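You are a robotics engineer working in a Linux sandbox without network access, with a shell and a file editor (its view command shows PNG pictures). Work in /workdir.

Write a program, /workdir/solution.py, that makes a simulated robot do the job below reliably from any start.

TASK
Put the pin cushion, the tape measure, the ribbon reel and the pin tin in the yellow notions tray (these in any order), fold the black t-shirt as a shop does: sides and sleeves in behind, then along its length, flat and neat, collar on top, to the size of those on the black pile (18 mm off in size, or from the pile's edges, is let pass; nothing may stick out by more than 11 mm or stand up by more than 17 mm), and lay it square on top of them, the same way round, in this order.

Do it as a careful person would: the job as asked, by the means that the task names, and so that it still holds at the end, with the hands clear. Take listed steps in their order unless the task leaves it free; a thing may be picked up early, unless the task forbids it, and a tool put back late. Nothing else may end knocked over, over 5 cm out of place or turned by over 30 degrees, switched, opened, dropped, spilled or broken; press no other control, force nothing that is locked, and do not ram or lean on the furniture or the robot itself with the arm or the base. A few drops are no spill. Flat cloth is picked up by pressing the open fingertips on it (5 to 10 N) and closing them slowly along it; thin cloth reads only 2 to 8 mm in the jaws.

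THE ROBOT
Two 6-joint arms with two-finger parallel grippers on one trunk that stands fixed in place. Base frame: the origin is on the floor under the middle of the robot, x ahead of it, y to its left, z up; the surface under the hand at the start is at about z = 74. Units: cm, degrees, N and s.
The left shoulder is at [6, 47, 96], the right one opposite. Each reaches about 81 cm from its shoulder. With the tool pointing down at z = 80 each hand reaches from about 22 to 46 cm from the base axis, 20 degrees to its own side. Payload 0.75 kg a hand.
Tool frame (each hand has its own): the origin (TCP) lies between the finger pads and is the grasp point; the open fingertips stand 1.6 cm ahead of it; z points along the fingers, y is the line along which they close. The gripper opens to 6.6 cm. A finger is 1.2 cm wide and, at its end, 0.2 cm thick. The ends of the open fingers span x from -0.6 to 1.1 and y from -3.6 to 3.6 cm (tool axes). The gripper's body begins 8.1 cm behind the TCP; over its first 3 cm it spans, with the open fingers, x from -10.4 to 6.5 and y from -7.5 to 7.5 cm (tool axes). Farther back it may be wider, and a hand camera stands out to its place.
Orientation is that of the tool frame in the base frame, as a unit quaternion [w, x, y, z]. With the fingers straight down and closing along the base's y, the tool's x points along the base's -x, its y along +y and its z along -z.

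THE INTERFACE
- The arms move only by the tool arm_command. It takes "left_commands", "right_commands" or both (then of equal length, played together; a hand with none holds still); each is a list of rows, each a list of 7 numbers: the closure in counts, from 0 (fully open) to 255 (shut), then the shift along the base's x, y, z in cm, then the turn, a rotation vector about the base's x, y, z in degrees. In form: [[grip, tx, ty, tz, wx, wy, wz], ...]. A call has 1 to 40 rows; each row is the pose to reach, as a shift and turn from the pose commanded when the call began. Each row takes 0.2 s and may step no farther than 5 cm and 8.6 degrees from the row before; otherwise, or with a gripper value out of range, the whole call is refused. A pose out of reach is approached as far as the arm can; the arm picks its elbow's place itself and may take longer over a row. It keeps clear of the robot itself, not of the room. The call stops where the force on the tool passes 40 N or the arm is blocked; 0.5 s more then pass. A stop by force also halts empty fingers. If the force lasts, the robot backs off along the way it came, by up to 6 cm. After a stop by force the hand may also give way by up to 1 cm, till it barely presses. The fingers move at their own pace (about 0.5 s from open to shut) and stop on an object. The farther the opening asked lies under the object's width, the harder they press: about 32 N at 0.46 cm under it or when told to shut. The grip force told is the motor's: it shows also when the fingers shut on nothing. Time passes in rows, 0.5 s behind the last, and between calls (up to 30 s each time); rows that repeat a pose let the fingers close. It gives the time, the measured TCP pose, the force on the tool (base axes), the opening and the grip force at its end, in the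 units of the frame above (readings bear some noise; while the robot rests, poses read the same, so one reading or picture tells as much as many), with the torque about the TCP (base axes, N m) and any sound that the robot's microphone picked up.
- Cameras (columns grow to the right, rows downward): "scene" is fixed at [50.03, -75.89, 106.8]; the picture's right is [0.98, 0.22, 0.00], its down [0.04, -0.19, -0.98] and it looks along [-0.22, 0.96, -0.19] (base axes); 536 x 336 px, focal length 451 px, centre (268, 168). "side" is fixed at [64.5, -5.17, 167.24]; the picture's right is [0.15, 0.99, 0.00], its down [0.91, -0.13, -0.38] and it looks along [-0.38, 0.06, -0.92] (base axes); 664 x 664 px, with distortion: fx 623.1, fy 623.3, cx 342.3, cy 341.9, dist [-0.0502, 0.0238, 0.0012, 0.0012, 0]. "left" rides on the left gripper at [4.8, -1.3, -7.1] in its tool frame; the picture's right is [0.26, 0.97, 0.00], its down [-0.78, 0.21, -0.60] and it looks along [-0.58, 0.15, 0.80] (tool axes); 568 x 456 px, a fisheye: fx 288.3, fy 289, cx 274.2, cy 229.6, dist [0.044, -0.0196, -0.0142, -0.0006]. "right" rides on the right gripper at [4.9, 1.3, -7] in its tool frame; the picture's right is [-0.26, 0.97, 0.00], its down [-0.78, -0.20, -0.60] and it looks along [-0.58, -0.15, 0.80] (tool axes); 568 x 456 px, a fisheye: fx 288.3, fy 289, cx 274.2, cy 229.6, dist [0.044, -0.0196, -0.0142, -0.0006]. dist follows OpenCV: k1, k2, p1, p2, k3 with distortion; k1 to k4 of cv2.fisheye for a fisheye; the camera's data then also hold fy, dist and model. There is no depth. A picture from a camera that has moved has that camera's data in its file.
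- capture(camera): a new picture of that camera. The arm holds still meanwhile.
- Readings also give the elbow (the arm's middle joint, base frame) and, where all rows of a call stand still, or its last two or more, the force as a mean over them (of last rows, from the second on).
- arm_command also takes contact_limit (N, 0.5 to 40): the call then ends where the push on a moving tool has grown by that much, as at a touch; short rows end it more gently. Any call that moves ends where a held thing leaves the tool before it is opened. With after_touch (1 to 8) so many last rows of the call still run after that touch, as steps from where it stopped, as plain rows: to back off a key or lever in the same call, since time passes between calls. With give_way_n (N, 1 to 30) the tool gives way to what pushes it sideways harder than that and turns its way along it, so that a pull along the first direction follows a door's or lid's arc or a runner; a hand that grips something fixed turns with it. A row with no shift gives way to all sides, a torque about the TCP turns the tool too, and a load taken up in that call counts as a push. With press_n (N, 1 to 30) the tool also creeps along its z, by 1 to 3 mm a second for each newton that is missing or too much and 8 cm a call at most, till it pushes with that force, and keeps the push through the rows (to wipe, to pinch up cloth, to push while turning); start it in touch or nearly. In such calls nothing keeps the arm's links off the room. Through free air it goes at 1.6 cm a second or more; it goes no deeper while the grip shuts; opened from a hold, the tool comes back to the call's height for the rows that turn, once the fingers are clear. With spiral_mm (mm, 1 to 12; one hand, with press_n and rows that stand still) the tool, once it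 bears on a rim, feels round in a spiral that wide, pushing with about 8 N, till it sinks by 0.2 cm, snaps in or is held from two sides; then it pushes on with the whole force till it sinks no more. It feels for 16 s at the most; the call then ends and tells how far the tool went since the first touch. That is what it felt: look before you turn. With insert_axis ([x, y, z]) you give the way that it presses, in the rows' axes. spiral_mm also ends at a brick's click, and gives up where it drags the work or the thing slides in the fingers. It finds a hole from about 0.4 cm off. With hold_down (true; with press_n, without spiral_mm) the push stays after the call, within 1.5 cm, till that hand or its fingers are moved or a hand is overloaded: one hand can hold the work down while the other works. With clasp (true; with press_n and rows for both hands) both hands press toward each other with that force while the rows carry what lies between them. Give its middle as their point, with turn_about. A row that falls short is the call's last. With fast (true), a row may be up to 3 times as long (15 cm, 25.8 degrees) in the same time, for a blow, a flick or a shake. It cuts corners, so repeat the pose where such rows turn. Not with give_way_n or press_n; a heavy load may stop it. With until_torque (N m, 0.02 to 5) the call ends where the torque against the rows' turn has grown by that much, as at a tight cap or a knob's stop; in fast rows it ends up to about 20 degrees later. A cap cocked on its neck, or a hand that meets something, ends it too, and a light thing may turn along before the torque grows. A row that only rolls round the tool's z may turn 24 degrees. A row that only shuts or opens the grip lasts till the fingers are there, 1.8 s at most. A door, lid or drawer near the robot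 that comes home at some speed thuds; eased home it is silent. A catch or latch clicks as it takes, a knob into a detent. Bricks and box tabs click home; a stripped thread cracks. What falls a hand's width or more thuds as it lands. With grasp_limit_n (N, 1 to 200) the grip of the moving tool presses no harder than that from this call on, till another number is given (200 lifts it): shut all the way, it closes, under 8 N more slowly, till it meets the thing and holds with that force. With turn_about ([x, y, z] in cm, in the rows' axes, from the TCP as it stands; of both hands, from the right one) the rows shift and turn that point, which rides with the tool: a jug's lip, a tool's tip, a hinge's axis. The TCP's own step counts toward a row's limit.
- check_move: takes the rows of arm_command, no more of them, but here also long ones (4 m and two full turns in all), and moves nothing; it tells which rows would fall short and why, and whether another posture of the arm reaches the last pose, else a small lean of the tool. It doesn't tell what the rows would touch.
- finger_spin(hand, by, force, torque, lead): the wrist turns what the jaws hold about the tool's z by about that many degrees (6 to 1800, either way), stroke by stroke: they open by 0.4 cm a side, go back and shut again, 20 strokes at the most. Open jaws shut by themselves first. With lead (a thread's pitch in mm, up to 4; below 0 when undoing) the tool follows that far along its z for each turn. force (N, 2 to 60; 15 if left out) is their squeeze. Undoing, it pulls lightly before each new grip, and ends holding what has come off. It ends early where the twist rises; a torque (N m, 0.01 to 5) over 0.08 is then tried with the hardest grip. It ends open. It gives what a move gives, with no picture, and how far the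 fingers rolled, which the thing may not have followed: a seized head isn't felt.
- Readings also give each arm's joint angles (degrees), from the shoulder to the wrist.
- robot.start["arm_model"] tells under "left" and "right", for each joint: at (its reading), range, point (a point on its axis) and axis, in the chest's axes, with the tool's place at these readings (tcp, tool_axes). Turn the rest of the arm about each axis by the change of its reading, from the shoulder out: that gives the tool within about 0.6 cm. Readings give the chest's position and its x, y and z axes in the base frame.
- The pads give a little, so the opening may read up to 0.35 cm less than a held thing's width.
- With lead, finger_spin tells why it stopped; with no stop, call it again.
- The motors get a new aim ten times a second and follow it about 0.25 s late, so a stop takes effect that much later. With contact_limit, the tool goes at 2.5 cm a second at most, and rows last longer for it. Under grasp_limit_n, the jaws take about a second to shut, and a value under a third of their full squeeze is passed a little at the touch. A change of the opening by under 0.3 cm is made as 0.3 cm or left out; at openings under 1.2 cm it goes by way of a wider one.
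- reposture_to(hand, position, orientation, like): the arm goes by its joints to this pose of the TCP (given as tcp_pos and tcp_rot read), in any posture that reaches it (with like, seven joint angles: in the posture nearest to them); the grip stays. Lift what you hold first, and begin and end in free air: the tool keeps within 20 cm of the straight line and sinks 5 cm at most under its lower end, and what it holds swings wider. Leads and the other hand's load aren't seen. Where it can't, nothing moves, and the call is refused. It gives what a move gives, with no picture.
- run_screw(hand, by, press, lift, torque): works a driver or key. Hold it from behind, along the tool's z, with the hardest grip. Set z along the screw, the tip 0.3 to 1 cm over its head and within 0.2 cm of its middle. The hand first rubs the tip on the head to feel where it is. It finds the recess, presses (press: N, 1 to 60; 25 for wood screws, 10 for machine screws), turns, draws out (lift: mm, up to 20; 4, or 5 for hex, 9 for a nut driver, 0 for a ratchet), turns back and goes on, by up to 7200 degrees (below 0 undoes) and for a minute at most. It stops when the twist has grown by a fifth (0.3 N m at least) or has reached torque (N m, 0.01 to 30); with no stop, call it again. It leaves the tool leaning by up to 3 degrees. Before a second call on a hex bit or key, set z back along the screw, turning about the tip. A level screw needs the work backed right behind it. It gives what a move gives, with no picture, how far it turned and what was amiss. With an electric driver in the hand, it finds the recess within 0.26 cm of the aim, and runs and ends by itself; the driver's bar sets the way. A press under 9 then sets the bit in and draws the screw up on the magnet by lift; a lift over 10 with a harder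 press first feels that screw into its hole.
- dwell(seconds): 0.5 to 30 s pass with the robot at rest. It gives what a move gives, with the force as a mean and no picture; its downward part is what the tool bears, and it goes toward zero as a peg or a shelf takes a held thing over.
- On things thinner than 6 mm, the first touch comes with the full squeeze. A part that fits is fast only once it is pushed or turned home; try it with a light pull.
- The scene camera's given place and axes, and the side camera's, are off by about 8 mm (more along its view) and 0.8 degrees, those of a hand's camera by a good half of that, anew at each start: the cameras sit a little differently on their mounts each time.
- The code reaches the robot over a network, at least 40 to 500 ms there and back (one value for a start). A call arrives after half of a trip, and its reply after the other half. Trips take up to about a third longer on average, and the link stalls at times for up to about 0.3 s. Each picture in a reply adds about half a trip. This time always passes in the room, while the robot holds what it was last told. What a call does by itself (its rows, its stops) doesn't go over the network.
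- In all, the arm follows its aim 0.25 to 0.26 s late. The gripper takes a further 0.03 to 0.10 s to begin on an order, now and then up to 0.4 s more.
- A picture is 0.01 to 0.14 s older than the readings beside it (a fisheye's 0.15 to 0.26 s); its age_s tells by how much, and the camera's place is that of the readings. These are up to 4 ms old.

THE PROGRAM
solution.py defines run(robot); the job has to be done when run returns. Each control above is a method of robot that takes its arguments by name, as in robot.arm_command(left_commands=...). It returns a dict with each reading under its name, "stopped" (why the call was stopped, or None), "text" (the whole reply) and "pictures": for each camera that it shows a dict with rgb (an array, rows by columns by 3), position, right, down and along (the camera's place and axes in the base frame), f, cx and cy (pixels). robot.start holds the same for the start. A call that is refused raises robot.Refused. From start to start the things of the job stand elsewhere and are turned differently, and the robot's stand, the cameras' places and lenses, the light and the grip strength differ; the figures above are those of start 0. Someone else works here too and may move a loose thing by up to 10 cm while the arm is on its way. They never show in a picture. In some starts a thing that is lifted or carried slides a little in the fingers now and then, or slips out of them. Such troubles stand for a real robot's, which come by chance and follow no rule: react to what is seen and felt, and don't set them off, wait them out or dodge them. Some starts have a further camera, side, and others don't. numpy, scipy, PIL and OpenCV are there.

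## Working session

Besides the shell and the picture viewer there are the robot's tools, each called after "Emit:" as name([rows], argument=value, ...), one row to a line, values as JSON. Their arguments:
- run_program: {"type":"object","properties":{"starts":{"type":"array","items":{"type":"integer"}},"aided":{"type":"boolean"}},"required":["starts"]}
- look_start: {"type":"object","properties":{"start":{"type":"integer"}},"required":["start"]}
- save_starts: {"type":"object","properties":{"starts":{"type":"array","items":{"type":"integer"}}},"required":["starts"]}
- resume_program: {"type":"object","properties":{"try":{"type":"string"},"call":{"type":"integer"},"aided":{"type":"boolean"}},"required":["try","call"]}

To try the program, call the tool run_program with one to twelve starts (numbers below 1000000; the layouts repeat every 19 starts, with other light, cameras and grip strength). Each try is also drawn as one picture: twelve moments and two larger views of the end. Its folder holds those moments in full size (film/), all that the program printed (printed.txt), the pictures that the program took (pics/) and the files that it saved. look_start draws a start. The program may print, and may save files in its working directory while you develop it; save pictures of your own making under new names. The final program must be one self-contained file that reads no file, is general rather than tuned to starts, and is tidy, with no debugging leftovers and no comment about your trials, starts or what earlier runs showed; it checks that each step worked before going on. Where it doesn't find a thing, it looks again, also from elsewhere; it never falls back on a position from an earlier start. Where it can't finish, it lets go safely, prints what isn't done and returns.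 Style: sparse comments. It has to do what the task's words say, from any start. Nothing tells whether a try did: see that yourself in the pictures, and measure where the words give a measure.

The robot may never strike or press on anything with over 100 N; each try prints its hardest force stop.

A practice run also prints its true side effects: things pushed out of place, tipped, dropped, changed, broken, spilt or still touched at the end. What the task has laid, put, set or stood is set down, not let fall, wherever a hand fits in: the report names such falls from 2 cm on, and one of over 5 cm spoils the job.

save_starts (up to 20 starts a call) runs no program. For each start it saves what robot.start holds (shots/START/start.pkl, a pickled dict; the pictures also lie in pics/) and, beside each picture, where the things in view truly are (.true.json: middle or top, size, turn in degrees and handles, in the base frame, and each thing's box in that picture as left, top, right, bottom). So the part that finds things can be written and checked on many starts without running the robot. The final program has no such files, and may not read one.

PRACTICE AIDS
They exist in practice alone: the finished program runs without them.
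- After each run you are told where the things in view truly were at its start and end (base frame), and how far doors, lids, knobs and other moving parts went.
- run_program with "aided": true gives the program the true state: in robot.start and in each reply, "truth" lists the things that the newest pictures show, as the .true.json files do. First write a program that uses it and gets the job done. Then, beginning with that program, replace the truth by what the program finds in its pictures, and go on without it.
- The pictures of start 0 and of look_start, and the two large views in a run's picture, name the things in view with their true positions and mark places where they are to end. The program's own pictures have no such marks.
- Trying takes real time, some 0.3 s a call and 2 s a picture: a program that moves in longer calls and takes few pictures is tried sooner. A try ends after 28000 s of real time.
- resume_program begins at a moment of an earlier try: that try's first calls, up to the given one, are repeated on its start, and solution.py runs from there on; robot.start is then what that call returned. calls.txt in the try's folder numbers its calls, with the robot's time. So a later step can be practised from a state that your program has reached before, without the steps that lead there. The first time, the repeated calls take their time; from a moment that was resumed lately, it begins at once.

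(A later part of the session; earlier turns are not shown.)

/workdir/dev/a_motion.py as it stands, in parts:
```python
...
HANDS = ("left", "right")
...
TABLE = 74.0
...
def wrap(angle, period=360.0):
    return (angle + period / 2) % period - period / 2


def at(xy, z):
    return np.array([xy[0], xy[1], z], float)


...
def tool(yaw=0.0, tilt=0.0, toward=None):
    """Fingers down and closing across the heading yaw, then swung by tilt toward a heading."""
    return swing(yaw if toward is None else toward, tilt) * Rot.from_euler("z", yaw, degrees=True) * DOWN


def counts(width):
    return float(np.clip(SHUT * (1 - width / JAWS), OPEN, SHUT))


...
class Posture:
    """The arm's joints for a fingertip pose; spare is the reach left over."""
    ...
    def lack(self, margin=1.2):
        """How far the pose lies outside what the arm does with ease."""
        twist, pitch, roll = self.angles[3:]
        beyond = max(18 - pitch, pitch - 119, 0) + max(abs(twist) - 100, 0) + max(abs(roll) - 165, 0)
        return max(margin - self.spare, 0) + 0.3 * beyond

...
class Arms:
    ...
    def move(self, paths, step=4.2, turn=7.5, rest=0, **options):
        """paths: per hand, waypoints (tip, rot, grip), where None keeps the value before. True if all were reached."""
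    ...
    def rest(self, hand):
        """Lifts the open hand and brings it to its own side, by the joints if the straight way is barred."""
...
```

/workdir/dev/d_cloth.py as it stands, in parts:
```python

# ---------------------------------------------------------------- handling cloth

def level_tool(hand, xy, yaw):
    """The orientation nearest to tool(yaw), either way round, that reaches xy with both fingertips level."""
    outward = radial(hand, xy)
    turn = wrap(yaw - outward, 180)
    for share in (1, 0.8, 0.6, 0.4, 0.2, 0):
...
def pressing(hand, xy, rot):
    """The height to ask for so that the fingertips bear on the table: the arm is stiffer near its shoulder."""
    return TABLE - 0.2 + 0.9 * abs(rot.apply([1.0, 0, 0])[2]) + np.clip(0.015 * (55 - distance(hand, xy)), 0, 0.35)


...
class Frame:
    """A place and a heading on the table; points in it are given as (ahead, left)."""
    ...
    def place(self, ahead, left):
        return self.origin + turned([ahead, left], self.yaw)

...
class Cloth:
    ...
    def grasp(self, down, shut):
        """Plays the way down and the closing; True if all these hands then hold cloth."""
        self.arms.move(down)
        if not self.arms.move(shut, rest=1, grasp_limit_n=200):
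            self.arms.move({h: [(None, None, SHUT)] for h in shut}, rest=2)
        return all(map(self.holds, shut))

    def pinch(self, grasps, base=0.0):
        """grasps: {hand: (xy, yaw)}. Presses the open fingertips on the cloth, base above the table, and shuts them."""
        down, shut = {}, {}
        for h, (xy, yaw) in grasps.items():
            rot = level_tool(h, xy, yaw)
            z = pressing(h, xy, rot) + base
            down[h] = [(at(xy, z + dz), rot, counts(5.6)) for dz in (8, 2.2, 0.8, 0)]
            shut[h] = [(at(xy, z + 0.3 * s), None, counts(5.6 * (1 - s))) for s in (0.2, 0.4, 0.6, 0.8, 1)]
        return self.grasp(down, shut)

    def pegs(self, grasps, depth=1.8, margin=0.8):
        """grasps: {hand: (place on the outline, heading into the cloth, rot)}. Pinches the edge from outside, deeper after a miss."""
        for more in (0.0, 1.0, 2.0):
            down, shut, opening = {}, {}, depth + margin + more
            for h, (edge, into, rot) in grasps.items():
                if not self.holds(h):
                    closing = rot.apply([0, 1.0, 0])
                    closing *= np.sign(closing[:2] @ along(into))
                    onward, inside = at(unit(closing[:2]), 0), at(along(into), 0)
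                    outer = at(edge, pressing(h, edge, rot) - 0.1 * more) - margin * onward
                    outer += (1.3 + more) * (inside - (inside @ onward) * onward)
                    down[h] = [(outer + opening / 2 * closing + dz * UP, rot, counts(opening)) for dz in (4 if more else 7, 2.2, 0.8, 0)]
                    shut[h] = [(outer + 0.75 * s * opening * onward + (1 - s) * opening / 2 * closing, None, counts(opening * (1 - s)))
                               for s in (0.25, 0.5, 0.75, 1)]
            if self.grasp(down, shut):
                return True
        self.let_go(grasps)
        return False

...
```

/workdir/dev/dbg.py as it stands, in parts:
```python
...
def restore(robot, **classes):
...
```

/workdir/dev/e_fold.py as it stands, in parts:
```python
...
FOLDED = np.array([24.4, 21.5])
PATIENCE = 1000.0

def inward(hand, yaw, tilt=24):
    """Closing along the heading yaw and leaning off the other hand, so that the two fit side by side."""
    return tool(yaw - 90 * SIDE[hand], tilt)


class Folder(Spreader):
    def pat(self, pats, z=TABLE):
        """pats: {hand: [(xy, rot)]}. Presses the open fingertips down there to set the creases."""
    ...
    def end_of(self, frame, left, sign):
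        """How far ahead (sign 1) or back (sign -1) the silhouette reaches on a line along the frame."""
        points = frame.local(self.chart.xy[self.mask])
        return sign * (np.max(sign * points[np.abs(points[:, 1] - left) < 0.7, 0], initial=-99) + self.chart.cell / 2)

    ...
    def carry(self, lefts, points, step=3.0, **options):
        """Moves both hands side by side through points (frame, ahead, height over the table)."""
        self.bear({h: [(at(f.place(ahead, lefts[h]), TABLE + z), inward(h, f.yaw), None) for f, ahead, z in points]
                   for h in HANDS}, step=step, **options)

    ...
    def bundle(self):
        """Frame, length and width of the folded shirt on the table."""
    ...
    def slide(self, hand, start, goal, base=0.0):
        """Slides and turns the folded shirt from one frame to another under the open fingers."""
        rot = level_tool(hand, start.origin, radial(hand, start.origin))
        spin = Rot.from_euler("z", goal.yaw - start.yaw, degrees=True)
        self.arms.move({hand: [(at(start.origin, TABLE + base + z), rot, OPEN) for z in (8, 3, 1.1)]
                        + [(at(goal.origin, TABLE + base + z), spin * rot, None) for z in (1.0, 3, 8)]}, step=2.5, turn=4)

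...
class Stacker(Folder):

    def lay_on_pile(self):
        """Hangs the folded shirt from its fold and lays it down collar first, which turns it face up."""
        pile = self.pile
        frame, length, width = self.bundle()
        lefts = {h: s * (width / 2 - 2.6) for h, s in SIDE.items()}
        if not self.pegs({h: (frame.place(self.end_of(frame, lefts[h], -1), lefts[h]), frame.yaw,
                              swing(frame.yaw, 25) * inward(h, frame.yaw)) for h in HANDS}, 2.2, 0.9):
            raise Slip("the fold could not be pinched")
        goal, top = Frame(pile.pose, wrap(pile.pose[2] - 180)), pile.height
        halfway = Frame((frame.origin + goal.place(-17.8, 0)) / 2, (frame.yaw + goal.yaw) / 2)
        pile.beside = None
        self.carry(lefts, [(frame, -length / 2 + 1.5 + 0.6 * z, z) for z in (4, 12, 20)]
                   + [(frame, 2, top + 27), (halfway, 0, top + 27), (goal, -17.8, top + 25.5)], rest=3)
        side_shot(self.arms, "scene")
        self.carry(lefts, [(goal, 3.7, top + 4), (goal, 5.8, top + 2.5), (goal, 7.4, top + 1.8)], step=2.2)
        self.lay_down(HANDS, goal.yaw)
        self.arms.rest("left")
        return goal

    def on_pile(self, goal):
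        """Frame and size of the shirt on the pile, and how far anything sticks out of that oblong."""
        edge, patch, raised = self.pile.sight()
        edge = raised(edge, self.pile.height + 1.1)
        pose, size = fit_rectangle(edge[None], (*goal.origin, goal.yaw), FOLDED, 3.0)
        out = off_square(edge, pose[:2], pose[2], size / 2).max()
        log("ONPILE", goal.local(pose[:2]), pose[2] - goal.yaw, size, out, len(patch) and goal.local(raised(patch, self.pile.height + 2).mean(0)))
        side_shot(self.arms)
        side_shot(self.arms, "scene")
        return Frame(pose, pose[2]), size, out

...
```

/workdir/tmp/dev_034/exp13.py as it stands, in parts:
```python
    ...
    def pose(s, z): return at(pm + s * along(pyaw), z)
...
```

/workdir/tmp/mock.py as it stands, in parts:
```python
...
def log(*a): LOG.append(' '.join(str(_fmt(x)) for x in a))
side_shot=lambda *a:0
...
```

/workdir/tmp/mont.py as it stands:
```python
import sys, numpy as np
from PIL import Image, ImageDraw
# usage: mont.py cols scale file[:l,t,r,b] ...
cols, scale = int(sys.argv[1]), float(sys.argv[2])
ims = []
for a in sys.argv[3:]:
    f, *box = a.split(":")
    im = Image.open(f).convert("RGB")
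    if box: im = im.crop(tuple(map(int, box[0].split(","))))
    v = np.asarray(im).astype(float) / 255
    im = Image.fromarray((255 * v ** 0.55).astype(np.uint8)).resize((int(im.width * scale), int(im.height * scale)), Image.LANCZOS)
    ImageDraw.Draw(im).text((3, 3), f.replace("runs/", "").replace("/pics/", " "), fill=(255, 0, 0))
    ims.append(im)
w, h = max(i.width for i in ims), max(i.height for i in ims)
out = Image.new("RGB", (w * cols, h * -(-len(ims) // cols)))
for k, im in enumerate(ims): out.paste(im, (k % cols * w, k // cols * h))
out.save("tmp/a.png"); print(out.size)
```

```bash
cd /workdir; cp -r dev tmp/dev_036; python - <<'E'
import re
p='dev/d_cloth.py'; s=open(p).read()
old=s[s.index('    def pinch(self'):s.index('    def pegs(')]
new='''    def gather(self, grasps, base=0.0):
        """grasps: {hand: (xy, rot)}. Presses the open fingertips on the cloth, base above the table, and shuts them."""
        down, shut = {}, {}
        for h, (xy, rot) in grasps.items():
            z = pressing(h, xy, rot) + base
            down[h] = [(at(xy, z + dz), rot, counts(GATHER)) for dz in (8, 2.2, 0.8, 0)]
            shut[h] = [(at(xy, z + 0.3 * s), None, counts(GATHER * (1 - s))) for s in (0.2, 0.4, 0.6, 0.8, 1)]
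        return self.grasp(down, shut)

    def pinch(self, grasps):
        """grasps: {hand: (xy, yaw)}. Gathers the cloth there, closing across that heading as far as the reach allows."""
        return self.gather({h: (xy, level_tool(h, xy, yaw)) for h, (xy, yaw) in grasps.items()})

'''
s=s.replace(old,new).replace('''handling cloth

def level_tool''','''handling cloth

GATHER = 5.6


def level_tool''')
open(p,'w').write(s)
p='dev/e_fold.py'; s=open(p).read()
old=s[s.index('    def lay_on_pile(self'):s.index('    def on_pile(')]
new='''    def take_bundle(self):
        """Pinches the open end through all layers; returns where the fingers are, and the length from them to the fold."""
        frame, length, width = self.bundle()
        shoulders = np.mean([self.end_of(frame, GRIPS[h], 1) for h in HANDS])
        frame = Frame(frame.place(shoulders - 1.2 - GATHER / 2, 0), frame.yaw)
        grasps = {}
        for h in HANDS:
            xy = frame.place(0, GRIPS[h])
            grasps[h] = xy, min((inward(h, frame.yaw, tilt) for tilt in range(24, 44, 2)), key=lambda rot: Posture(h, at(xy, TABLE), rot).lack())
        self.gather(grasps, 0.4)
        log("TAKE", shoulders, [self.arms.width(h) for h in HANDS])
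        return frame, length / 2 + shoulders - 1.2 - GATHER

    def lay_on_pile(self):
        """Hangs the folded shirt from its open end and lays it down fold first, toward the robot, which turns it face up."""
        pile = self.pile
        frame, hang = self.take_bundle()
        goal, top = Frame(pile.pose, wrap(pile.pose[2] - 180)), pile.height
        fold = FOLDED[0] / 2
        pile.beside = None
        self.carry(GRIPS, [(frame, -0.5 * z, z) for z in (4, 11, 18)] + [(frame, -9, top + hang + 5), (goal, fold - 1, top + hang + 4)], rest=3)
        side_shot(self.arms, "scene")
        self.carry(GRIPS, [(goal, fold - 1, top + hang + 1), (goal, fold - 3.5, top + hang - 1.5)], step=2.0)
        side_shot(self.arms, "scene")
        self.carry(GRIPS, [(goal, fold - hang + 4, top + 5), (goal, fold - hang - 0.3, top + 1.6)], step=2.0)
        side_shot(self.arms, "scene")
        self.arms.move({h: [(None, None, counts(GATHER))] for h in HANDS}, rest=1)
        side_shot(self.arms, "scene")
        self.arms.move({h: [(at(goal.place(fold - hang - back, GRIPS[h]), TABLE + top + z), None, None) for back, z in ((1, 2.2), (8, 2.2), (9, 9))]
                        for h in HANDS}, step=2.5)
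        self.arms.rest("left")
        return goal

'''
s=s.replace(old,new).replace('PATIENCE = 1000.0','GRIPS = {"left": 7.7, "right": -7.7}\nPATIENCE = 1000.0')
open(p,'w').write(s)
E
cat > dev/exp26.py <<'E'


def run(robot):
    S = restore(robot, cloth=Stacker)
    c, arms, notions = S["cloth"], S["arms"], S["notions"]
    c.pile.slide(np.array([45, -19, -157.]), np.array([3, 2.5, 11]))
    frame = c.bundle()[0]
    arms.rest("right")
    c.slide("left", frame, Frame((43, 16), -20))
    goal = c.lay_on_pile()
    c.on_pile(goal)
    c.pat({"right": [(goal.place(a, b), tool(goal.yaw)) for a, b in ((-8, -5.5), (-8, 5.5), (9.5, -5.5), (9.5, 5.5))]}, TABLE + c.pile.height + 0.3)
    c.on_pile(goal)
E
cat dev/resume.py; cat tmp/mock.py | head -60; python dev/resume.py runs/036_start8 248 exp26.py; grep -n "^2[48][0-9]\b" runs/036_start8/calls.txt | head; sed -n 283,294p runs/036_start8/calls.txt | cut -c1-150
```

```text
"""usage: resume.py RUNDIR CALL exp.py -> builds solution.py with the state after that call"""
import sys,pickle,base64,subprocess
def recs(f):
    out=[]
    with open(f,'rb') as fh:
        while True:
            try: out.append(pickle.load(fh))
            except EOFError: return out
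d,n=sys.argv[1],int(sys.argv[2])
st=[s for s in recs(d+'/state.pkl') if s[0]<=n][-1][1]
open('/workdir/dev/_resume.py','w').write('\n_RESUME = %r\n'%base64.b64encode(pickle.dumps((n,st,recs(d+'/calib.pkl')[-1]))))
subprocess.run(['/workdir/dev/build.sh','_resume.py']+sys.argv[3:],check=True)
"""ideal arms + scripted silhouettes: smoke test of solution.py's cloth code"""
import os,sys,pickle,tempfile,traceback
exec(open('/workdir/solution.py').read())
os.chdir(tempfile.mkdtemp())
_keep=lambda *a:0; _snapshot=lambda:0
LOG=[]
def log(*a): LOG.append(' '.join(str(_fmt(x)) for x in a))
side_shot=lambda *a:0
class Bot:
    Refused=KeyError
    def __init__(s):
        s.start=pickle.load(open('/workdir/shots/0/start.pkl','rb')); s.r=dict(s.start); s.cmd={}; s.t=0
        for h in HANDS:
            w,x,y,z=s.r[h+'_tcp_rot']; s.cmd[h]=(np.array(s.r[h+'_tcp_pos'],float),Rot.from_quat([x,y,z,w]))
    def arm_command(s,**k):
        r=dict(s.r,stopped=None,text='')
        for h in HANDS:
            rows=k.get(h+'_commands')
            if rows:
                rows=np.array(rows); assert len(rows)<=40 and 0<=rows[:,0].min() and rows[:,0].max()<=255
                P=np.vstack([[0,0,0],rows[:,1:4]]); R=Rot.from_rotvec(np.vstack([[0,0,0],rows[:,4:]]),degrees=True); m=3 if k.get('fast') else 1
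                assert np.linalg.norm(np.diff(P,axis=0),axis=1).max()<=5*m and np.degrees((R[1:]*R[:-1].inv()).magnitude()).max()<=8.6*m
                p,q=s.cmd[h]; worst=max((Posture(h,p+P[i]+(R[i]*q).apply([0,0,TIP]),R[i]*q).lack(0),i) for i in range(1,len(P)))
                if worst[0]>0.3: print('  LACK',h,round(worst[0],1),np.round(p+P[worst[1]],0),[f.name for f in traceback.extract_stack()][-6:-3])
                if os.environ.get('T') and any(f.name==os.environ['T'] for f in traceback.extract_stack()): print(h,[(np.round(p+P[i]).astype(int).tolist(),int(np.degrees(np.arccos(-(R[i]*q).as_matrix()[2,2]))),int(Posture(h,p+P[i]+(R[i]*q).apply([0,0,TIP]),R[i]*q).angles[5])) for i in range(len(P)-1,0,-6)][::-1])
                s.cmd[h]=p,q=p+P[-1],R[-1]*q
                tip,rot=Posture(h,p+q.apply([0,0,TIP]),q).changed(Posture(h,p+q.apply([0,0,TIP]),q).sag()); x,y,z,w=rot.as_quat()
                r[h+'_tcp_pos'],r[h+'_tcp_rot'],r[h+'_gripper_width']=tip-rot.apply([0,0,TIP]),[w,x,y,z],max(JAWS*(1-rows[-1,0]/255),0.3); n=len(rows)
        s.t+=0.2*n+0.8; r['time_s']=s.t; s.r=r; return r
def rect(x0,x1,y0,y1): return np.array([[x0,y0],[x1,y0],[x1,y1],[x0,y1]],float)
def shirt(top,y=0): return np.vstack([SHAPE,SHAPE[::-1]*[1,-1]])+[top,y]
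def make(near,script):
    bot=Bot(); arms=Arms(bot); eyes=Eyes(arms); eyes.picture=lambda h:None
    c=object.__new__(Stacker); c.arms,c.eyes,c.near,c.takes,c.lays=arms,eyes,near,0,0
    c.chart=Chart(near+.3,near+58,-55,48,.3); c.pile=Pile(arms,eyes,near,(50,-60,10))
    def sil(pictures):
        poly=script.pop(0); c.pictures=pictures
        c.mask=cv2.fillPoly(np.zeros(c.chart.x.shape,np.uint8),[np.round((np.array(poly)-c.chart.origin)[:,::-1]/.3).astype(np.int32)],1)>0; c.print=c.mask&False; c.seen=c.mask|True
        return True
    c.silhouette=sil; c.collar_end=lambda line,top:(line,top)
    def sight():
        p=c.pile; K=np.vstack([p.corners(),p.corners()[:1]]); K=p.pose[:2]+(K-p.pose[:2])*(1.07 if not p.beside else 1)
        e=np.vstack([np.linspace(K[i],K[i+1],100) for i in range(4)]); return e,p.pose[:2]+np.outer(np.linspace(-8,4,300),along(p.pose[2]))+.01*np.random.randn(300,2),lambda q,z:q
    c.pile.sight=sight
    return bot,c
if __name__=='__main__':
  for near,m in ((18.75,1),(29,-1),(34,1)):
    heap=rect(46,66,-30,-10); T=np.clip(64.5,near+35,near+40.5); G=max(near+2.5,28)+48.5; x0=max(near+3.5,26.5); e=max(near+3.5,31.5); A=max(near+16,45)
    half=[[T,5],[T-3,10.5],[T-20,10.5],[T-48,17],[T-48,-17],[T-19,-17],[T-9,-24.5],[T,-5]]
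    cone=np.array([[T,5],[T-3,10.5],[T-20,10.5],[T-48,17],[T-48,-17],[T-20,-10.5],[T-3,-10.5],[T,-5]]); one=cone.copy(); one[3]=[T-48,10.5]
    script=[heap,heap,[[near+12,-3],[near+20,-20],[near+3,-30]],[[near+12,-7],[near+20,20],[near+3,30]]]
    if near<20: script+=[[[x0,27],[x0+20,14],[x0+31,13],[x0+25,-12],[x0,-27]],[[28,24],[33,17],[69,17],[69,-17],[33,-17],[28,-24]],[[28,24],[33,17],[58,17],[58,-17],[33,-17],[28,-24]]]
    else: script+=[np.array([[x0,26],[x0+24,-4],[x0,-26]])*[1,m],np.array([[e-1,-14],[e+32,-20],[e+38,22],[e+20,28],[e-1,26]])*[1,m]]
    script+=[shirt(71,3)]+([shirt(64)] if near<20 else [])+([shirt(T)])+[half,cone,cone+[G-T,0],one+[G-T,0],rect(G-48,G,-10.5,10.5),rect(38,62,-10.5,10.5)]+2*[rect(A-12,A+12,6.5,27.5)]
    bot,c=make(near,script); print('near',near); LOG.clear()
    try: attempt(c.arms,'shirt',c.stack); attempt(c.arms,'back',c.pile.put_back)
    except IndexError: traceback.print_exc(); print('\n'.join(l[:150] for l in LOG if l[0]!='#'))
    print(len(script),round(bot.t),c.pile.pose.round(1),sum(l.startswith('PUSH') for l in LOG))
240:240 450.2 s arm_command
241:241 453.2 s arm_command
242:242 455.1 s arm_command
243:243 458.6 s arm_command
244:244 458.7 s capture
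245:245 460.8 s arm_command
246:246 460.9 s capture
247:247 461.0 s capture
248:248 461.1 s capture
249:249 464.9 s arm_command
283 537.7 s arm_command
284 539.9 s arm_command
285 540.0 s capture
286 546.8 s arm_command
287 553.4 s arm_command
288 555.0 s arm_command
289 557.3 s arm_command
290 557.4 s capture
291 558.9 s arm_command
292 558.9 s capture
293 562.1 s arm_command
294 565.1 s arm_command
```

Emit:
resume_program(try="036_start8", call=248, aided=true)

```text
start 8: the program ran to its end; ended at 525 s after 36 calls; force stops 0; side effects: fold pile was pushed out of place; picture: runs/037_start8/film.png
truly, at the start (base frame, cm): pin cushion middle [44.6, 26.8, 75.6], turned -107.0 degrees; yellow notions tray top [62.7, 12.9, 74.4], turned 95.0 degrees; tape measure middle [45.6, 9.7, 75.0], turned -17.0 degrees; ribbon reel middle [42.0, 18.3, 75.1], turned 62.0 degrees; pin tin middle [42.6, 0.4, 75.0], turned -133.0 degrees; black t-shirt middle [57.2, -29.6, 77.0], its own corners (two of the hem, then the upper outer ends) [[49.5, -27.4, 74.2], [56.0, -32.5, 74.4], [55.8, -38.2, 74.1], [52.0, -20.5, 74.1]], the middle of its top edge [67.1, -32.4, 74.9], 18% lying open; notions tray middle [62.7, 12.9, 75.5], turned -85.0 degrees
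truly, at the end (base frame, cm): pin cushion middle [67.6, 37.7, 76.0], turned -88.0 degrees; yellow notions tray top [63.6, 40.9, 74.4], turned 91.0 degrees; tape measure middle [67.0, 44.6, 75.4], turned 24.0 degrees; ribbon reel middle [60.5, 37.6, 75.5], turned 90.0 degrees; pin tin middle [60.9, 44.4, 75.4], turned -93.0 degrees; black t-shirt middle [50.5, -13.1, 80.5], its own corners (two of the hem, then the upper outer ends) [[44.9, -19.8, 82.1], [42.3, -14.1, 83.1], [52.0, -10.6, 84.5], [60.7, -12.3, 74.9]], the middle of its top edge [45.1, -5.2, 83.7], 33% lying open; folded black t-shirt middle [47.5, -16.6, 79.2], turned 113.0 degrees; folded black t-shirt middle [46.1, -16.7, 77.1], turned 119.0 degrees; folded black t-shirt middle [45.8, -16.9, 75.0], turned 120.0 degrees; notions tray middle [63.6, 40.9, 75.5], turned -89.0 degrees
```

```bash
cd /workdir; cut -c1-290 runs/037_start8/log.txt | tail -52; ls runs/037_start8/pics | grep -E "scene|side" | grep png | tail -14 | tr '\n' ' '
```

```text
[ 198] PUSH [1.0, -6.9, -14.0, 3.0] expect [46.35, -17.98, -156.01]
[ 201] #249 t=465.0 r 16 to [44.1, 0.5, 74.6] tilt 18 err [-0.1, 0.1, 0.5] F [-1, -1, 1] w 1.89   
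[ 205] #250 t=467.9 r 12 to [47.8, -5.1, 74.6] tilt 16 err [-0.3, 0.5, 0.2] F [3, 4, -2] w 1.89   
[ 206] #251 t=469.5 r 5 to [46.8, -2.8, 91.0] tilt 18 err [-0.1, 0.1, 0.0] F [1, 2, -1] w 1.89   
[ 208] #252 t=473.1 r 15 to [40.0, -20.7, 111.0] tilt 5 err [-0.2, 0.0, 0.9] F [-4, -2, -3] w 6.59   
[ 210] #253 pic right {'own_corners': [[54.9, 13.6, 74.4], [56.5, 20.2, 74.2], [45.4, 14.7, 75.6], [43.3, 20.2, 75.3]], 'neck': [55.6, 17.0, 74.2], 'lies_open': 0.26, 'top_z': 77.7}
[ 210] PILE [46.47, -17.4, -153.66] [22.26, 19.96] [47.54, -4.62, 74.78, -65.18, 1.86] [[45.8, -16.9, 210.0], [46.1, -16.7, 209.0], [47.5, -16.6, 203.0]]
[ 211] #254 t=474.7 l 4 to [36.0, 14.0, 112.0] tilt 0 err [0.0, -0.2, -0.3] F [-1, 2, -1] w 6.51   
[ 211] #254 t=474.7 r 4 to [36.0, -14.0, 112.0] tilt 0 err [0.1, 0.2, 0.3] F [-3, -3, -3] w 6.59   
[ 212] #255 pic left {'own_corners': [[54.9, 13.6, 74.4], [56.5, 20.2, 74.2], [45.4, 14.7, 75.6], [43.3, 20.2, 75.3]], 'neck': [55.6, 17.0, 74.2], 'lies_open': 0.26, 'top_z': 77.7}
[ 213] #256 pic right {'own_corners': [[54.9, 13.6, 74.4], [56.5, 20.2, 74.2], [45.4, 14.7, 75.6], [43.3, 20.2, 75.3]], 'neck': [55.6, 17.0, 74.2], 'lies_open': 0.26, 'top_z': 77.7}
[ 213] BUNDLE [45.47, 16.11] -0.28 24.3 20.47 10.26
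[ 214] #257 pic side {'own_corners': [[54.9, 13.6, 74.4], [56.5, 20.2, 74.2], [45.4, 14.7, 75.6], [43.3, 20.2, 75.3]], 'neck': [55.6, 17.0, 74.2], 'lies_open': 0.26, 'top_z': 77.7}
[ 215] #258 t=476.8 r 6 to [34.0, -32.0, 104.0] tilt 0 err [0.1, 0.1, 0.5] F [3, 1, 1] w 6.59   
[ 227] #259 t=482.4 l 24 to [43.0, 16.0, 82.0] tilt 0 err [0.1, 0.1, -0.1] F [-1, 0, -3] w 6.51   
[ 230] #260 t=485.0 l 10 to [36.0, 14.0, 112.0] tilt 0 err [0.2, 0.0, -0.2] F [-3, 4, -4] w 6.51   
[ 230] #260 t=485.0 r 10 to [36.0, -14.0, 112.0] tilt 0 err [0.1, 0.1, 0.2] F [-3, -4, -4] w 6.59   
[ 231] #261 pic left {'own_corners': [[53.2, 12.4, 74.4], [55.5, 18.7, 74.2], [43.8, 14.5, 75.6], [42.4, 20.3, 75.4]], 'neck': [54.3, 15.6, 74.2], 'lies_open': 0.26, 'top_z': 77.7}
[ 232] #262 pic right {'own_corners': [[53.2, 12.4, 74.4], [55.5, 18.7, 74.2], [43.8, 14.5, 75.6], [42.4, 20.3, 75.4]], 'neck': [54.3, 15.6, 74.2], 'lies_open': 0.26, 'top_z': 77.7}
[ 232] BUNDLE [43.98, 16.04] -7.09 24.45 20.51 10.62
[ 233] #263 pic side {'own_corners': [[53.2, 12.4, 74.4], [55.5, 18.7, 74.2], [43.8, 14.5, 75.6], [42.4, 20.3, 75.4]], 'neck': [54.3, 15.6, 74.2], 'lies_open': 0.26, 'top_z': 77.7}
[ 242] #264 t=489.7 l 16 to [52.9, 22.7, 74.6] tilt 23 err [0.4, -0.1, 0.6] F [-1, 1, 8] w 5.62   
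[ 242] #264 t=489.7 r 16 to [51.0, 7.4, 74.8] tilt 52 err [0.1, 0.4, 1.1] F [-1, -1, 5] w 5.51   
[ 255] #265 t=491.5 l 6 to [52.9, 22.7, 74.9] tilt 23 err [0.3, -0.2, 0.4] F [3, -1, 4] w 0.76 {'grasp_limit_n': 200}  
[ 255] #265 t=491.5 r 6 to [51.0, 7.4, 75.1] tilt 52 err [0.0, 0.3, 0.6] F [1, 1, 3] w 0.7 {'grasp_limit_n': 200}  
[ 255] TAKE 12.0 [0.76, 0.7]
[ 303] #266 t=497.7 l 28 to [53.1, -5.5, 101.6] tilt 46 err [-0.0, 0.0, -0.1] F [-2, 2, -1] w 0.68   
[ 303] #266 t=497.7 r 28 to [59.9, -19.3, 101.6] tilt 31 err [0.0, 0.1, 0.4] F [-7, -2, -2] w 0.38   
[ 304] #267 pic scene {'own_corners': [[62.9, -14.0, 97.7], [56.9, -7.0, 98.9], [59.1, -8.7, 89.9], [54.6, -12.1, 89.2]], 'neck': [54.0, -2.9, 94.4], 'lies_open': 0.13, 'top_z': 103.9}
[ 314] #268 t=499.1 l 4 to [50.8, -6.6, 96.1] tilt 38 err [0.0, 0.0, 0.1] F [-4, 4, -2] w 0.68   
[ 314] #268 t=499.1 r 4 to [57.7, -20.4, 96.1] tilt 25 err [0.1, 0.1, 0.3] F [1, 0, 0] w 0.38   
[ 315] #269 pic scene {'own_corners': [[60.4, -15.3, 92.3], [54.8, -8.0, 93.5], [58.9, -6.7, 84.6], [55.9, -11.6, 83.5]], 'neck': [51.8, -3.4, 89.1], 'lies_open': 0.15, 'top_z': 98.4}
[ 339] #270 t=502.0 l 11 to [38.1, -13.0, 81.8] tilt 25 err [1.2, 0.5, 0.6] F [3, 0, 4] w 0.68   
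[ 339] #270 t=502.0 r 11 to [44.9, -26.8, 81.8] tilt 23 err [0.2, 0.3, 0.6] F [5, 1, 1] w 0.35   
[ 341] #271 pic scene {'own_corners': [[45.7, -21.7, 83.2], [43.9, -13.8, 83.5], [51.1, -10.7, 86.5], [60.7, -11.9, 75.7]], 'neck': [43.6, -6.7, 83.3], 'lies_open': 0.3, 'top_z': 86.5}
[ 361] #272 t=504.0 l 2 to [38.1, -13.0, 81.8] tilt 25 err [1.1, 0.3, 0.7] F [-1, 0, 1] w 5.56   
[ 361] #272 t=504.0 r 2 to [44.9, -26.8, 81.8] tilt 23 err [0.0, 0.2, 0.5] F [3, 1, 0] w 5.59   
[ 363] #273 pic scene {'own_corners': [[46.3, -21.0, 83.1], [45.0, -13.5, 83.6], [52.3, -10.8, 86.2], [60.7, -12.1, 75.2]], 'neck': [44.4, -6.3, 83.7], 'lies_open': 0.3, 'top_z': 86.2}
[ 379] #274 t=506.1 l 7 to [30.3, -16.8, 89.2] tilt 28 err [0.4, 0.2, -0.3] F [1, 0, -2] w 5.56   
[ 379] #274 t=506.1 r 7 to [37.1, -30.6, 89.2] tilt 23 err [-0.1, 0.2, 0.4] F [0, 0, -2] w 5.59   
[ 385] #275 t=509.4 l 14 to [34.0, 32.0, 104.0] tilt 0 err [-0.1, 0.1, -0.2] F [2, 0, -1] w 6.48   
[ 388] #276 t=513.0 r 15 to [40.2, -20.5, 111.0] tilt 5 err [0.1, 0.1, 0.3] F [-4, -4, -4] w 6.48   
[ 391] #277 pic right {'own_corners': [[44.9, -20.0, 82.2], [42.3, -14.6, 83.5], [51.7, -11.0, 86.2], [60.7, -12.1, 75.2]], 'neck': [44.4, -6.0, 83.8], 'lies_open': 0.33, 'top_z': 86.2}
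[ 391] ONPILE [1.63, -0.67] 1.82 [26.11, 21.54] 1.79 0
[ 392] #278 pic side {'own_corners': [[44.9, -20.0, 82.2], [42.3, -14.6, 83.5], [51.7, -11.0, 86.2], [60.7, -12.1, 75.2]], 'neck': [44.4, -6.0, 83.8], 'lies_open': 0.33, 'top_z': 86.2}
[ 393] #279 pic scene {'own_corners': [[44.9, -20.0, 82.2], [42.3, -14.6, 83.5], [51.7, -11.0, 86.2], [60.7, -12.1, 75.2]], 'neck': [44.4, -6.0, 83.8], 'lies_open': 0.33, 'top_z': 86.2}
[ 439] #280 t=521.6 r 38 to [52.5, -8.3, 86.1] tilt 7 err [-0.3, 0.1, -0.2] F [1, 2, -1] w 4.97   
[ 445] #281 t=524.2 r 10 to [40.2, -20.5, 111.0] tilt 5 err [-0.0, 0.2, 0.3] F [0, 0, -2] w 6.37   
[ 448] #282 pic right {'own_corners': [[44.9, -19.8, 82.1], [42.3, -14.1, 83.1], [52.0, -10.6, 84.5], [60.7, -12.3, 74.9]], 'neck': [45.1, -5.2, 83.7], 'lies_open': 0.33, 'top_z': 85.6}
[ 448] ONPILE [1.62, -0.7] 2.01 [26.06, 21.61] 1.72 0
[ 450] #283 pic side {'own_corners': [[44.9, -19.8, 82.1], [42.3, -14.1, 83.1], [52.0, -10.6, 84.5], [60.7, -12.3, 74.9]], 'neck': [45.1, -5.2, 83.7], 'lies_open': 0.33, 'top_z': 85.6}
[ 450] #284 pic scene {'own_corners': [[44.9, -19.8, 82.1], [42.3, -14.1, 83.1], [52.0, -10.6, 84.5], [60.7, -12.3, 74.9]], 'neck': [45.1, -5.2, 83.7], 'lies_open': 0.33, 'top_z': 85.6}
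290_side.png 299_side.png 306_side.png 310_scene.png 312_scene.png 314_scene.png 316_scene.png 321_side.png 322_scene.png 326_side.png 327_scene.png 
```

```bash
cd /workdir; R=runs/037_start8/pics; python tmp/mont.py 3 1.9 $R/306_side.png:290,250,560,520 $R/310_scene.png:60,50,330,320 $R/312_scene.png:60,50,330,320 $R/314_scene.png:60,50,330,320 $R/316_scene.png:60,50,330,320 $R/322_scene.png:60,50,330,320; grep PILE runs/036_start8/log.txt | cut -c1-200
```

```text
(1539, 1026)
[  52] PILE [58.03, -60.41, -17.55] [22.13, 19.89] [0, 0] [[59.4, -60.3, -18.0], [58.7, -60.9, -15.0], [58.7, -59.7, -16.0]]
[  73] PILE [55.88, -45.63, 12.12] [22.13, 19.88] [63.81, -55.16, 75.89, 107.14, 2.2] [[57.9, -45.0, 10.0], [57.0, -44.6, 15.0], [56.4, -44.7, 14.0]]
[  96] PILE [58.07, -36.08, -47.15] [22.13, 19.89] [45.74, -37.99, 75.43, 40.07, 6.6] [[58.6, -36.5, -46.0], [58.6, -35.6, -44.0], [58.8, -35.2, -45.0]]
[ 115] PILE [56.3, -27.87, -89.24] [22.14, 19.92] [42.66, -34.65, 74.89, 69.0, 2.51] [[56.2, -29.0, -86.0], [56.9, -28.4, -83.0], [57.1, -27.2, -88.0]]
[ 130] PILE [56.23, -22.49, -106.57] [22.16, 19.94] [47.06, -32.9, 74.77, 66.81, 6.6] [[54.7, -22.5, 256.0], [55.2, -22.3, 259.0], [57.0, -21.7, 254.0]]
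[ 148] PILE [46.36, -13.14, -168.19] [22.19, 19.94] [46.28, -25.26, 74.69, 123.53, 1.6] [[44.7, -13.1, 200.0], [45.2, -12.9, 200.0], [46.6, -12.5, 193.0]]
[ 160] PILE [46.7, -17.21, -150.37] [22.21, 19.95] [36.77, -9.97, 75.11, -63.23, 3.38] [[46.0, -16.8, 213.0], [46.5, -16.7, 213.0], [47.6, -16.2, 207.0]]
[ 175] PILE [45.66, -15.07, -149.41] [22.23, 19.96] [53.28, -23.02, 74.86, 122.95, 6.6] [[45.1, -15.1, 213.0], [45.4, -14.7, 214.0], [46.5, -14.1, 208.0]]
[ 297] ONPILE [-1.09, 0.0] -3.96 [24.03, 24.47] 1.44 [-2.2, -0.99]
[ 346] ONPILE [-1.14, -0.0] -3.96 [23.71, 24.42] 1.68 [-2.27, -0.9]
[ 361] ONPILE [-0.99, 0.03] -3.62 [23.84, 24.42] 1.63 [-1.94, -0.92]
[ 375] ONPILE [-0.95, 0.06] -3.07 [23.81, 24.4] 1.59 [-1.82, -0.95]
[ 392] PILE [44.76, -15.5, -152.08] [22.23, 19.96] [53.28, -23.02, 74.86, 122.95, 6.6] [[45.1, -15.1, 213.0], [45.4, -14.7, 214.0], [46.5, -14.1, 208.0]]
[ 470] PILE [51.59, -22.64, -98.69] [22.24, 19.95] [39.87, -25.39, 75.5, -14.71, 6.6] [[50.6, -21.2, 256.0], [51.0, -21.2, 261.0], [52.4, -20.2, 257.0]]
[ 627] PILE [57.96, -45.13, -49.54] [22.24, 19.94] [44.33, -39.77, 74.93, -52.73, 1.66] [[57.1, -44.7, -52.0], [57.3, -44.3, -48.0], [57.7, -44.1, -49.0]]
[ 668] PILE [60.9, -48.47, -32.88] [22.25, 19.92] [47.25, -46.21, 74.82, -28.23, 6.6] [[60.7, -47.7, -37.0], [60.8, -47.4, -33.0], [61.0, -47.2, -35.0]]
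[ 745] PILE [58.31, -60.58, -4.44] [22.25, 19.92] [57.8, -47.51, 74.67, 248.77, 2.07] [[58.5, -59.1, -16.0], [58.6, -59.1, -13.0], [58.8, -58.9, -13.0]]
[ 798] PILE [57.53, -63.19, -10.78] [22.25, 19.89] [65.91, -52.29, 74.96, 258.83, 2.89] [[58.1, -60.7, -21.0], [58.1, -61.0, -19.0], [58.2, -61.3, -19.0]]
[ 846] PILE [58.14, -61.72, -19.56] [22.26, 19.87] [50.29, -70.12, 74.78, 73.24, 6.6] [[58.1, -60.6, -21.0], [58.2, -60.8, -19.0], [58.5, -60.4, -22.0]]
[ 902] PILE [58.46, -60.69, -18.43] [22.27, 19.84] [58.79, -72.99, 74.86, 71.09, 2.92] [[58.2, -60.5, -21.0], [58.2, -60.6, -18.0], [58.6, -59.8, -19.0]]
```

View /workdir/tmp/a.png

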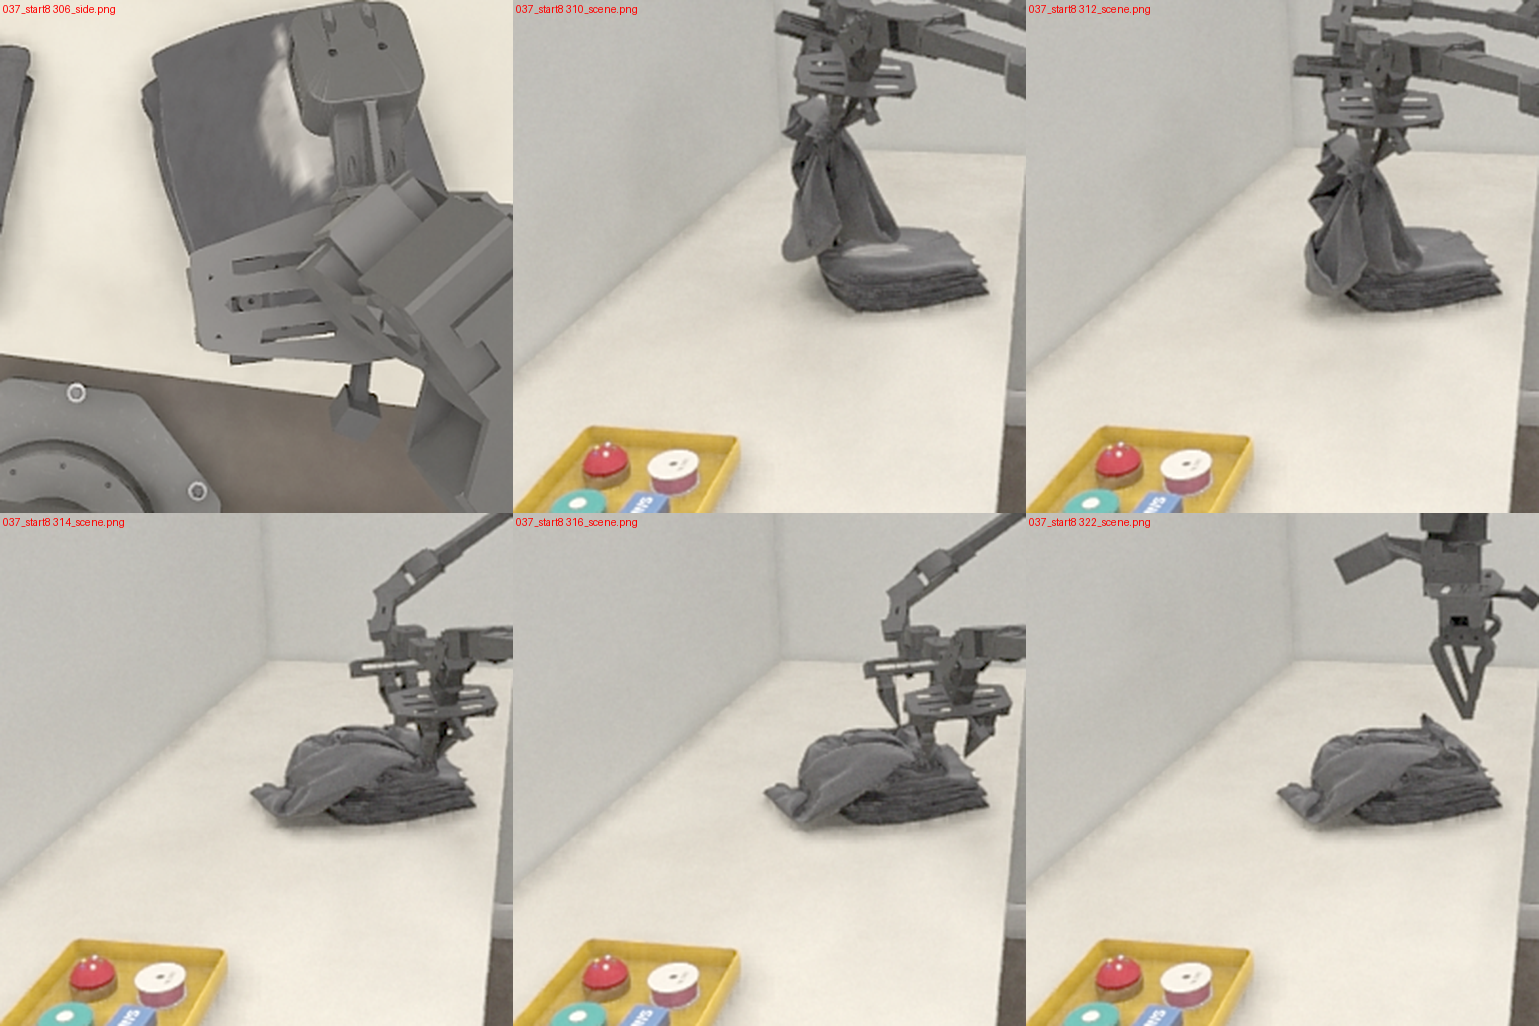

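```bash
cd /workdir; for r in 034_start8 034_start4; do echo $r; grep -nE "STRIP|COLLAR|BUNDLE|FLAT" -B1 runs/$r/log.txt | cut -c1-260; done; grep -n "def fold_lengthwise" -A22 runs/034_start8/solution.py | tail -14
```

```text
034_start8
193-[1058] flat? [70.73, -1.05, -2.16] [0.31, 0.81, 1.07] 0.0
194:[1058] FLAT
--
249-[1410] #182 pic right {'own_corners': [[31.0, -4.6, 75.5], [31.1, 4.7, 75.7], [66.3, -0.6, 75.6], [64.1, 4.8, 75.9]], 'neck': [77.1, 1.5, 74.2], 'lies_open': 0.52, 'top_z': 77.3}
250:[1410] STRIP [53.75, 0.29] -0.05 49.21 19.7 {'left': -24.31, 'right': -24.29} [[9.7, 10.0, 10.3, 10.3, 10.0, 9.7, 9.7, 9.7, 10.0, 9.9, 9.6, 9.9], [9.5, 9.8, 10.1, 9.8, 10.1, 10.1, 10.1, 10.1, 9.8, 9.6, 9.9, 9.6]]
--
259-[1503] #188 pic right {'own_corners': [[52.0, -2.4, 85.6], [51.7, 5.5, 87.1], [49.6, -0.7, 75.6], [47.4, 4.7, 75.9]], 'neck': [60.4, 1.4, 74.2], 'lies_open': 0.28, 'top_z': 88.9}
260:[1503] COLLAR end 38.4 37.4 -9.8 9.8 [61.4, 0.28]
--
268-[1557] #193 pic right {'own_corners': [[61.9, -2.2, 74.4], [64.0, 4.2, 74.1], [52.4, -0.6, 75.6], [50.8, 4.9, 75.7]], 'neck': [62.8, 1.1, 74.2], 'lies_open': 0.26, 'top_z': 78.1}
269:[1557] BUNDLE [52.68, 0.56] -3.44 24.57 20.11
034_start4
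178-[1006] flat? [70.81, 0.54, -0.13] [0.38, 0.52, 1.06] 0.0
179:[1006] FLAT
--
234-[1371] #170 pic right {'own_corners': [[30.6, -7.6, 75.0], [29.6, 2.0, 75.7], [64.3, -3.5, 76.0], [64.7, 3.1, 75.3]], 'neck': [76.0, 0.3, 74.2], 'lies_open': 0.54, 'top_z': 76.9}
235:[1371] STRIP [53.0, -0.43] 5.04 48.25 20.56 {'left': -23.28, 'right': -23.4} [[9.8, 9.9, 10.2, 10.5, 10.6, 10.7, 10.4, 10.5, 10.5, 10.3, 10.0, 9.7], [10.4, 10.4, 10.6, 10.6, 10.2, 9.9, 9.8, 10.0, 10.3, 10.8, 11.1, 11.4]]
--
244-[1460] #176 pic right {'own_corners': [[49.9, -6.6, 88.8], [47.6, 3.7, 89.7], [47.2, -4.5, 76.0], [47.1, 2.2, 75.3]], 'neck': [58.7, 0.2, 74.2], 'lies_open': 0.29, 'top_z': 89.8}
245:[1460] COLLAR end 36.96 36.16 -9.6 10.6 [59.98, 0.69]
--
253-[1523] #181 pic right {'own_corners': [[64.7, -5.0, 74.3], [63.9, 4.7, 74.2], [49.6, -4.5, 75.8], [49.6, 2.2, 75.1]], 'neck': [60.8, 0.3, 74.2], 'lies_open': 0.29, 'top_z': 78.9}
254:[1523] BUNDLE [52.38, -0.36] 6.33 25.45 20.85
1304-        line = Frame(frame.place((24 - frame.origin[0]) / along(frame.yaw)[0], 0), frame.yaw)
1305-        top = length / 2 - np.mean(list(hem.values())) - 10.5
1306-        self.carry(lefts, [(line, 2.5, 5), (line, -1, 20), (line, 0.3 * top, 20), (line, top - 12, 14)], rest=2)
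1307-        line, top = self.collar_end(line, top)
1308-        self.carry(lefts, [(line, top - 6, 9), (line, top - 1.0, 4), (line, top + 1.2, 1.8)], step=2)
1309-        self.lay_down(HANDS, line.yaw)
1310-
1311-    def carry(self, lefts, points, step=3.0, **options):
1312-        """Moves both hands side by side through points (frame, ahead, height over the table)."""
1313-        self.bear({h: [(at(f.place(ahead, lefts[h]), TABLE + z), inward(h, f.yaw), None) for f, ahead, z in points]
1314-                               for h in HANDS}, step=step, **options)
1315-
1316-    def collar_end(self, line, top):
1317-        """Looks past the held hem: the line through the middle of the shoulders, and how far along it the collar ends."""
```

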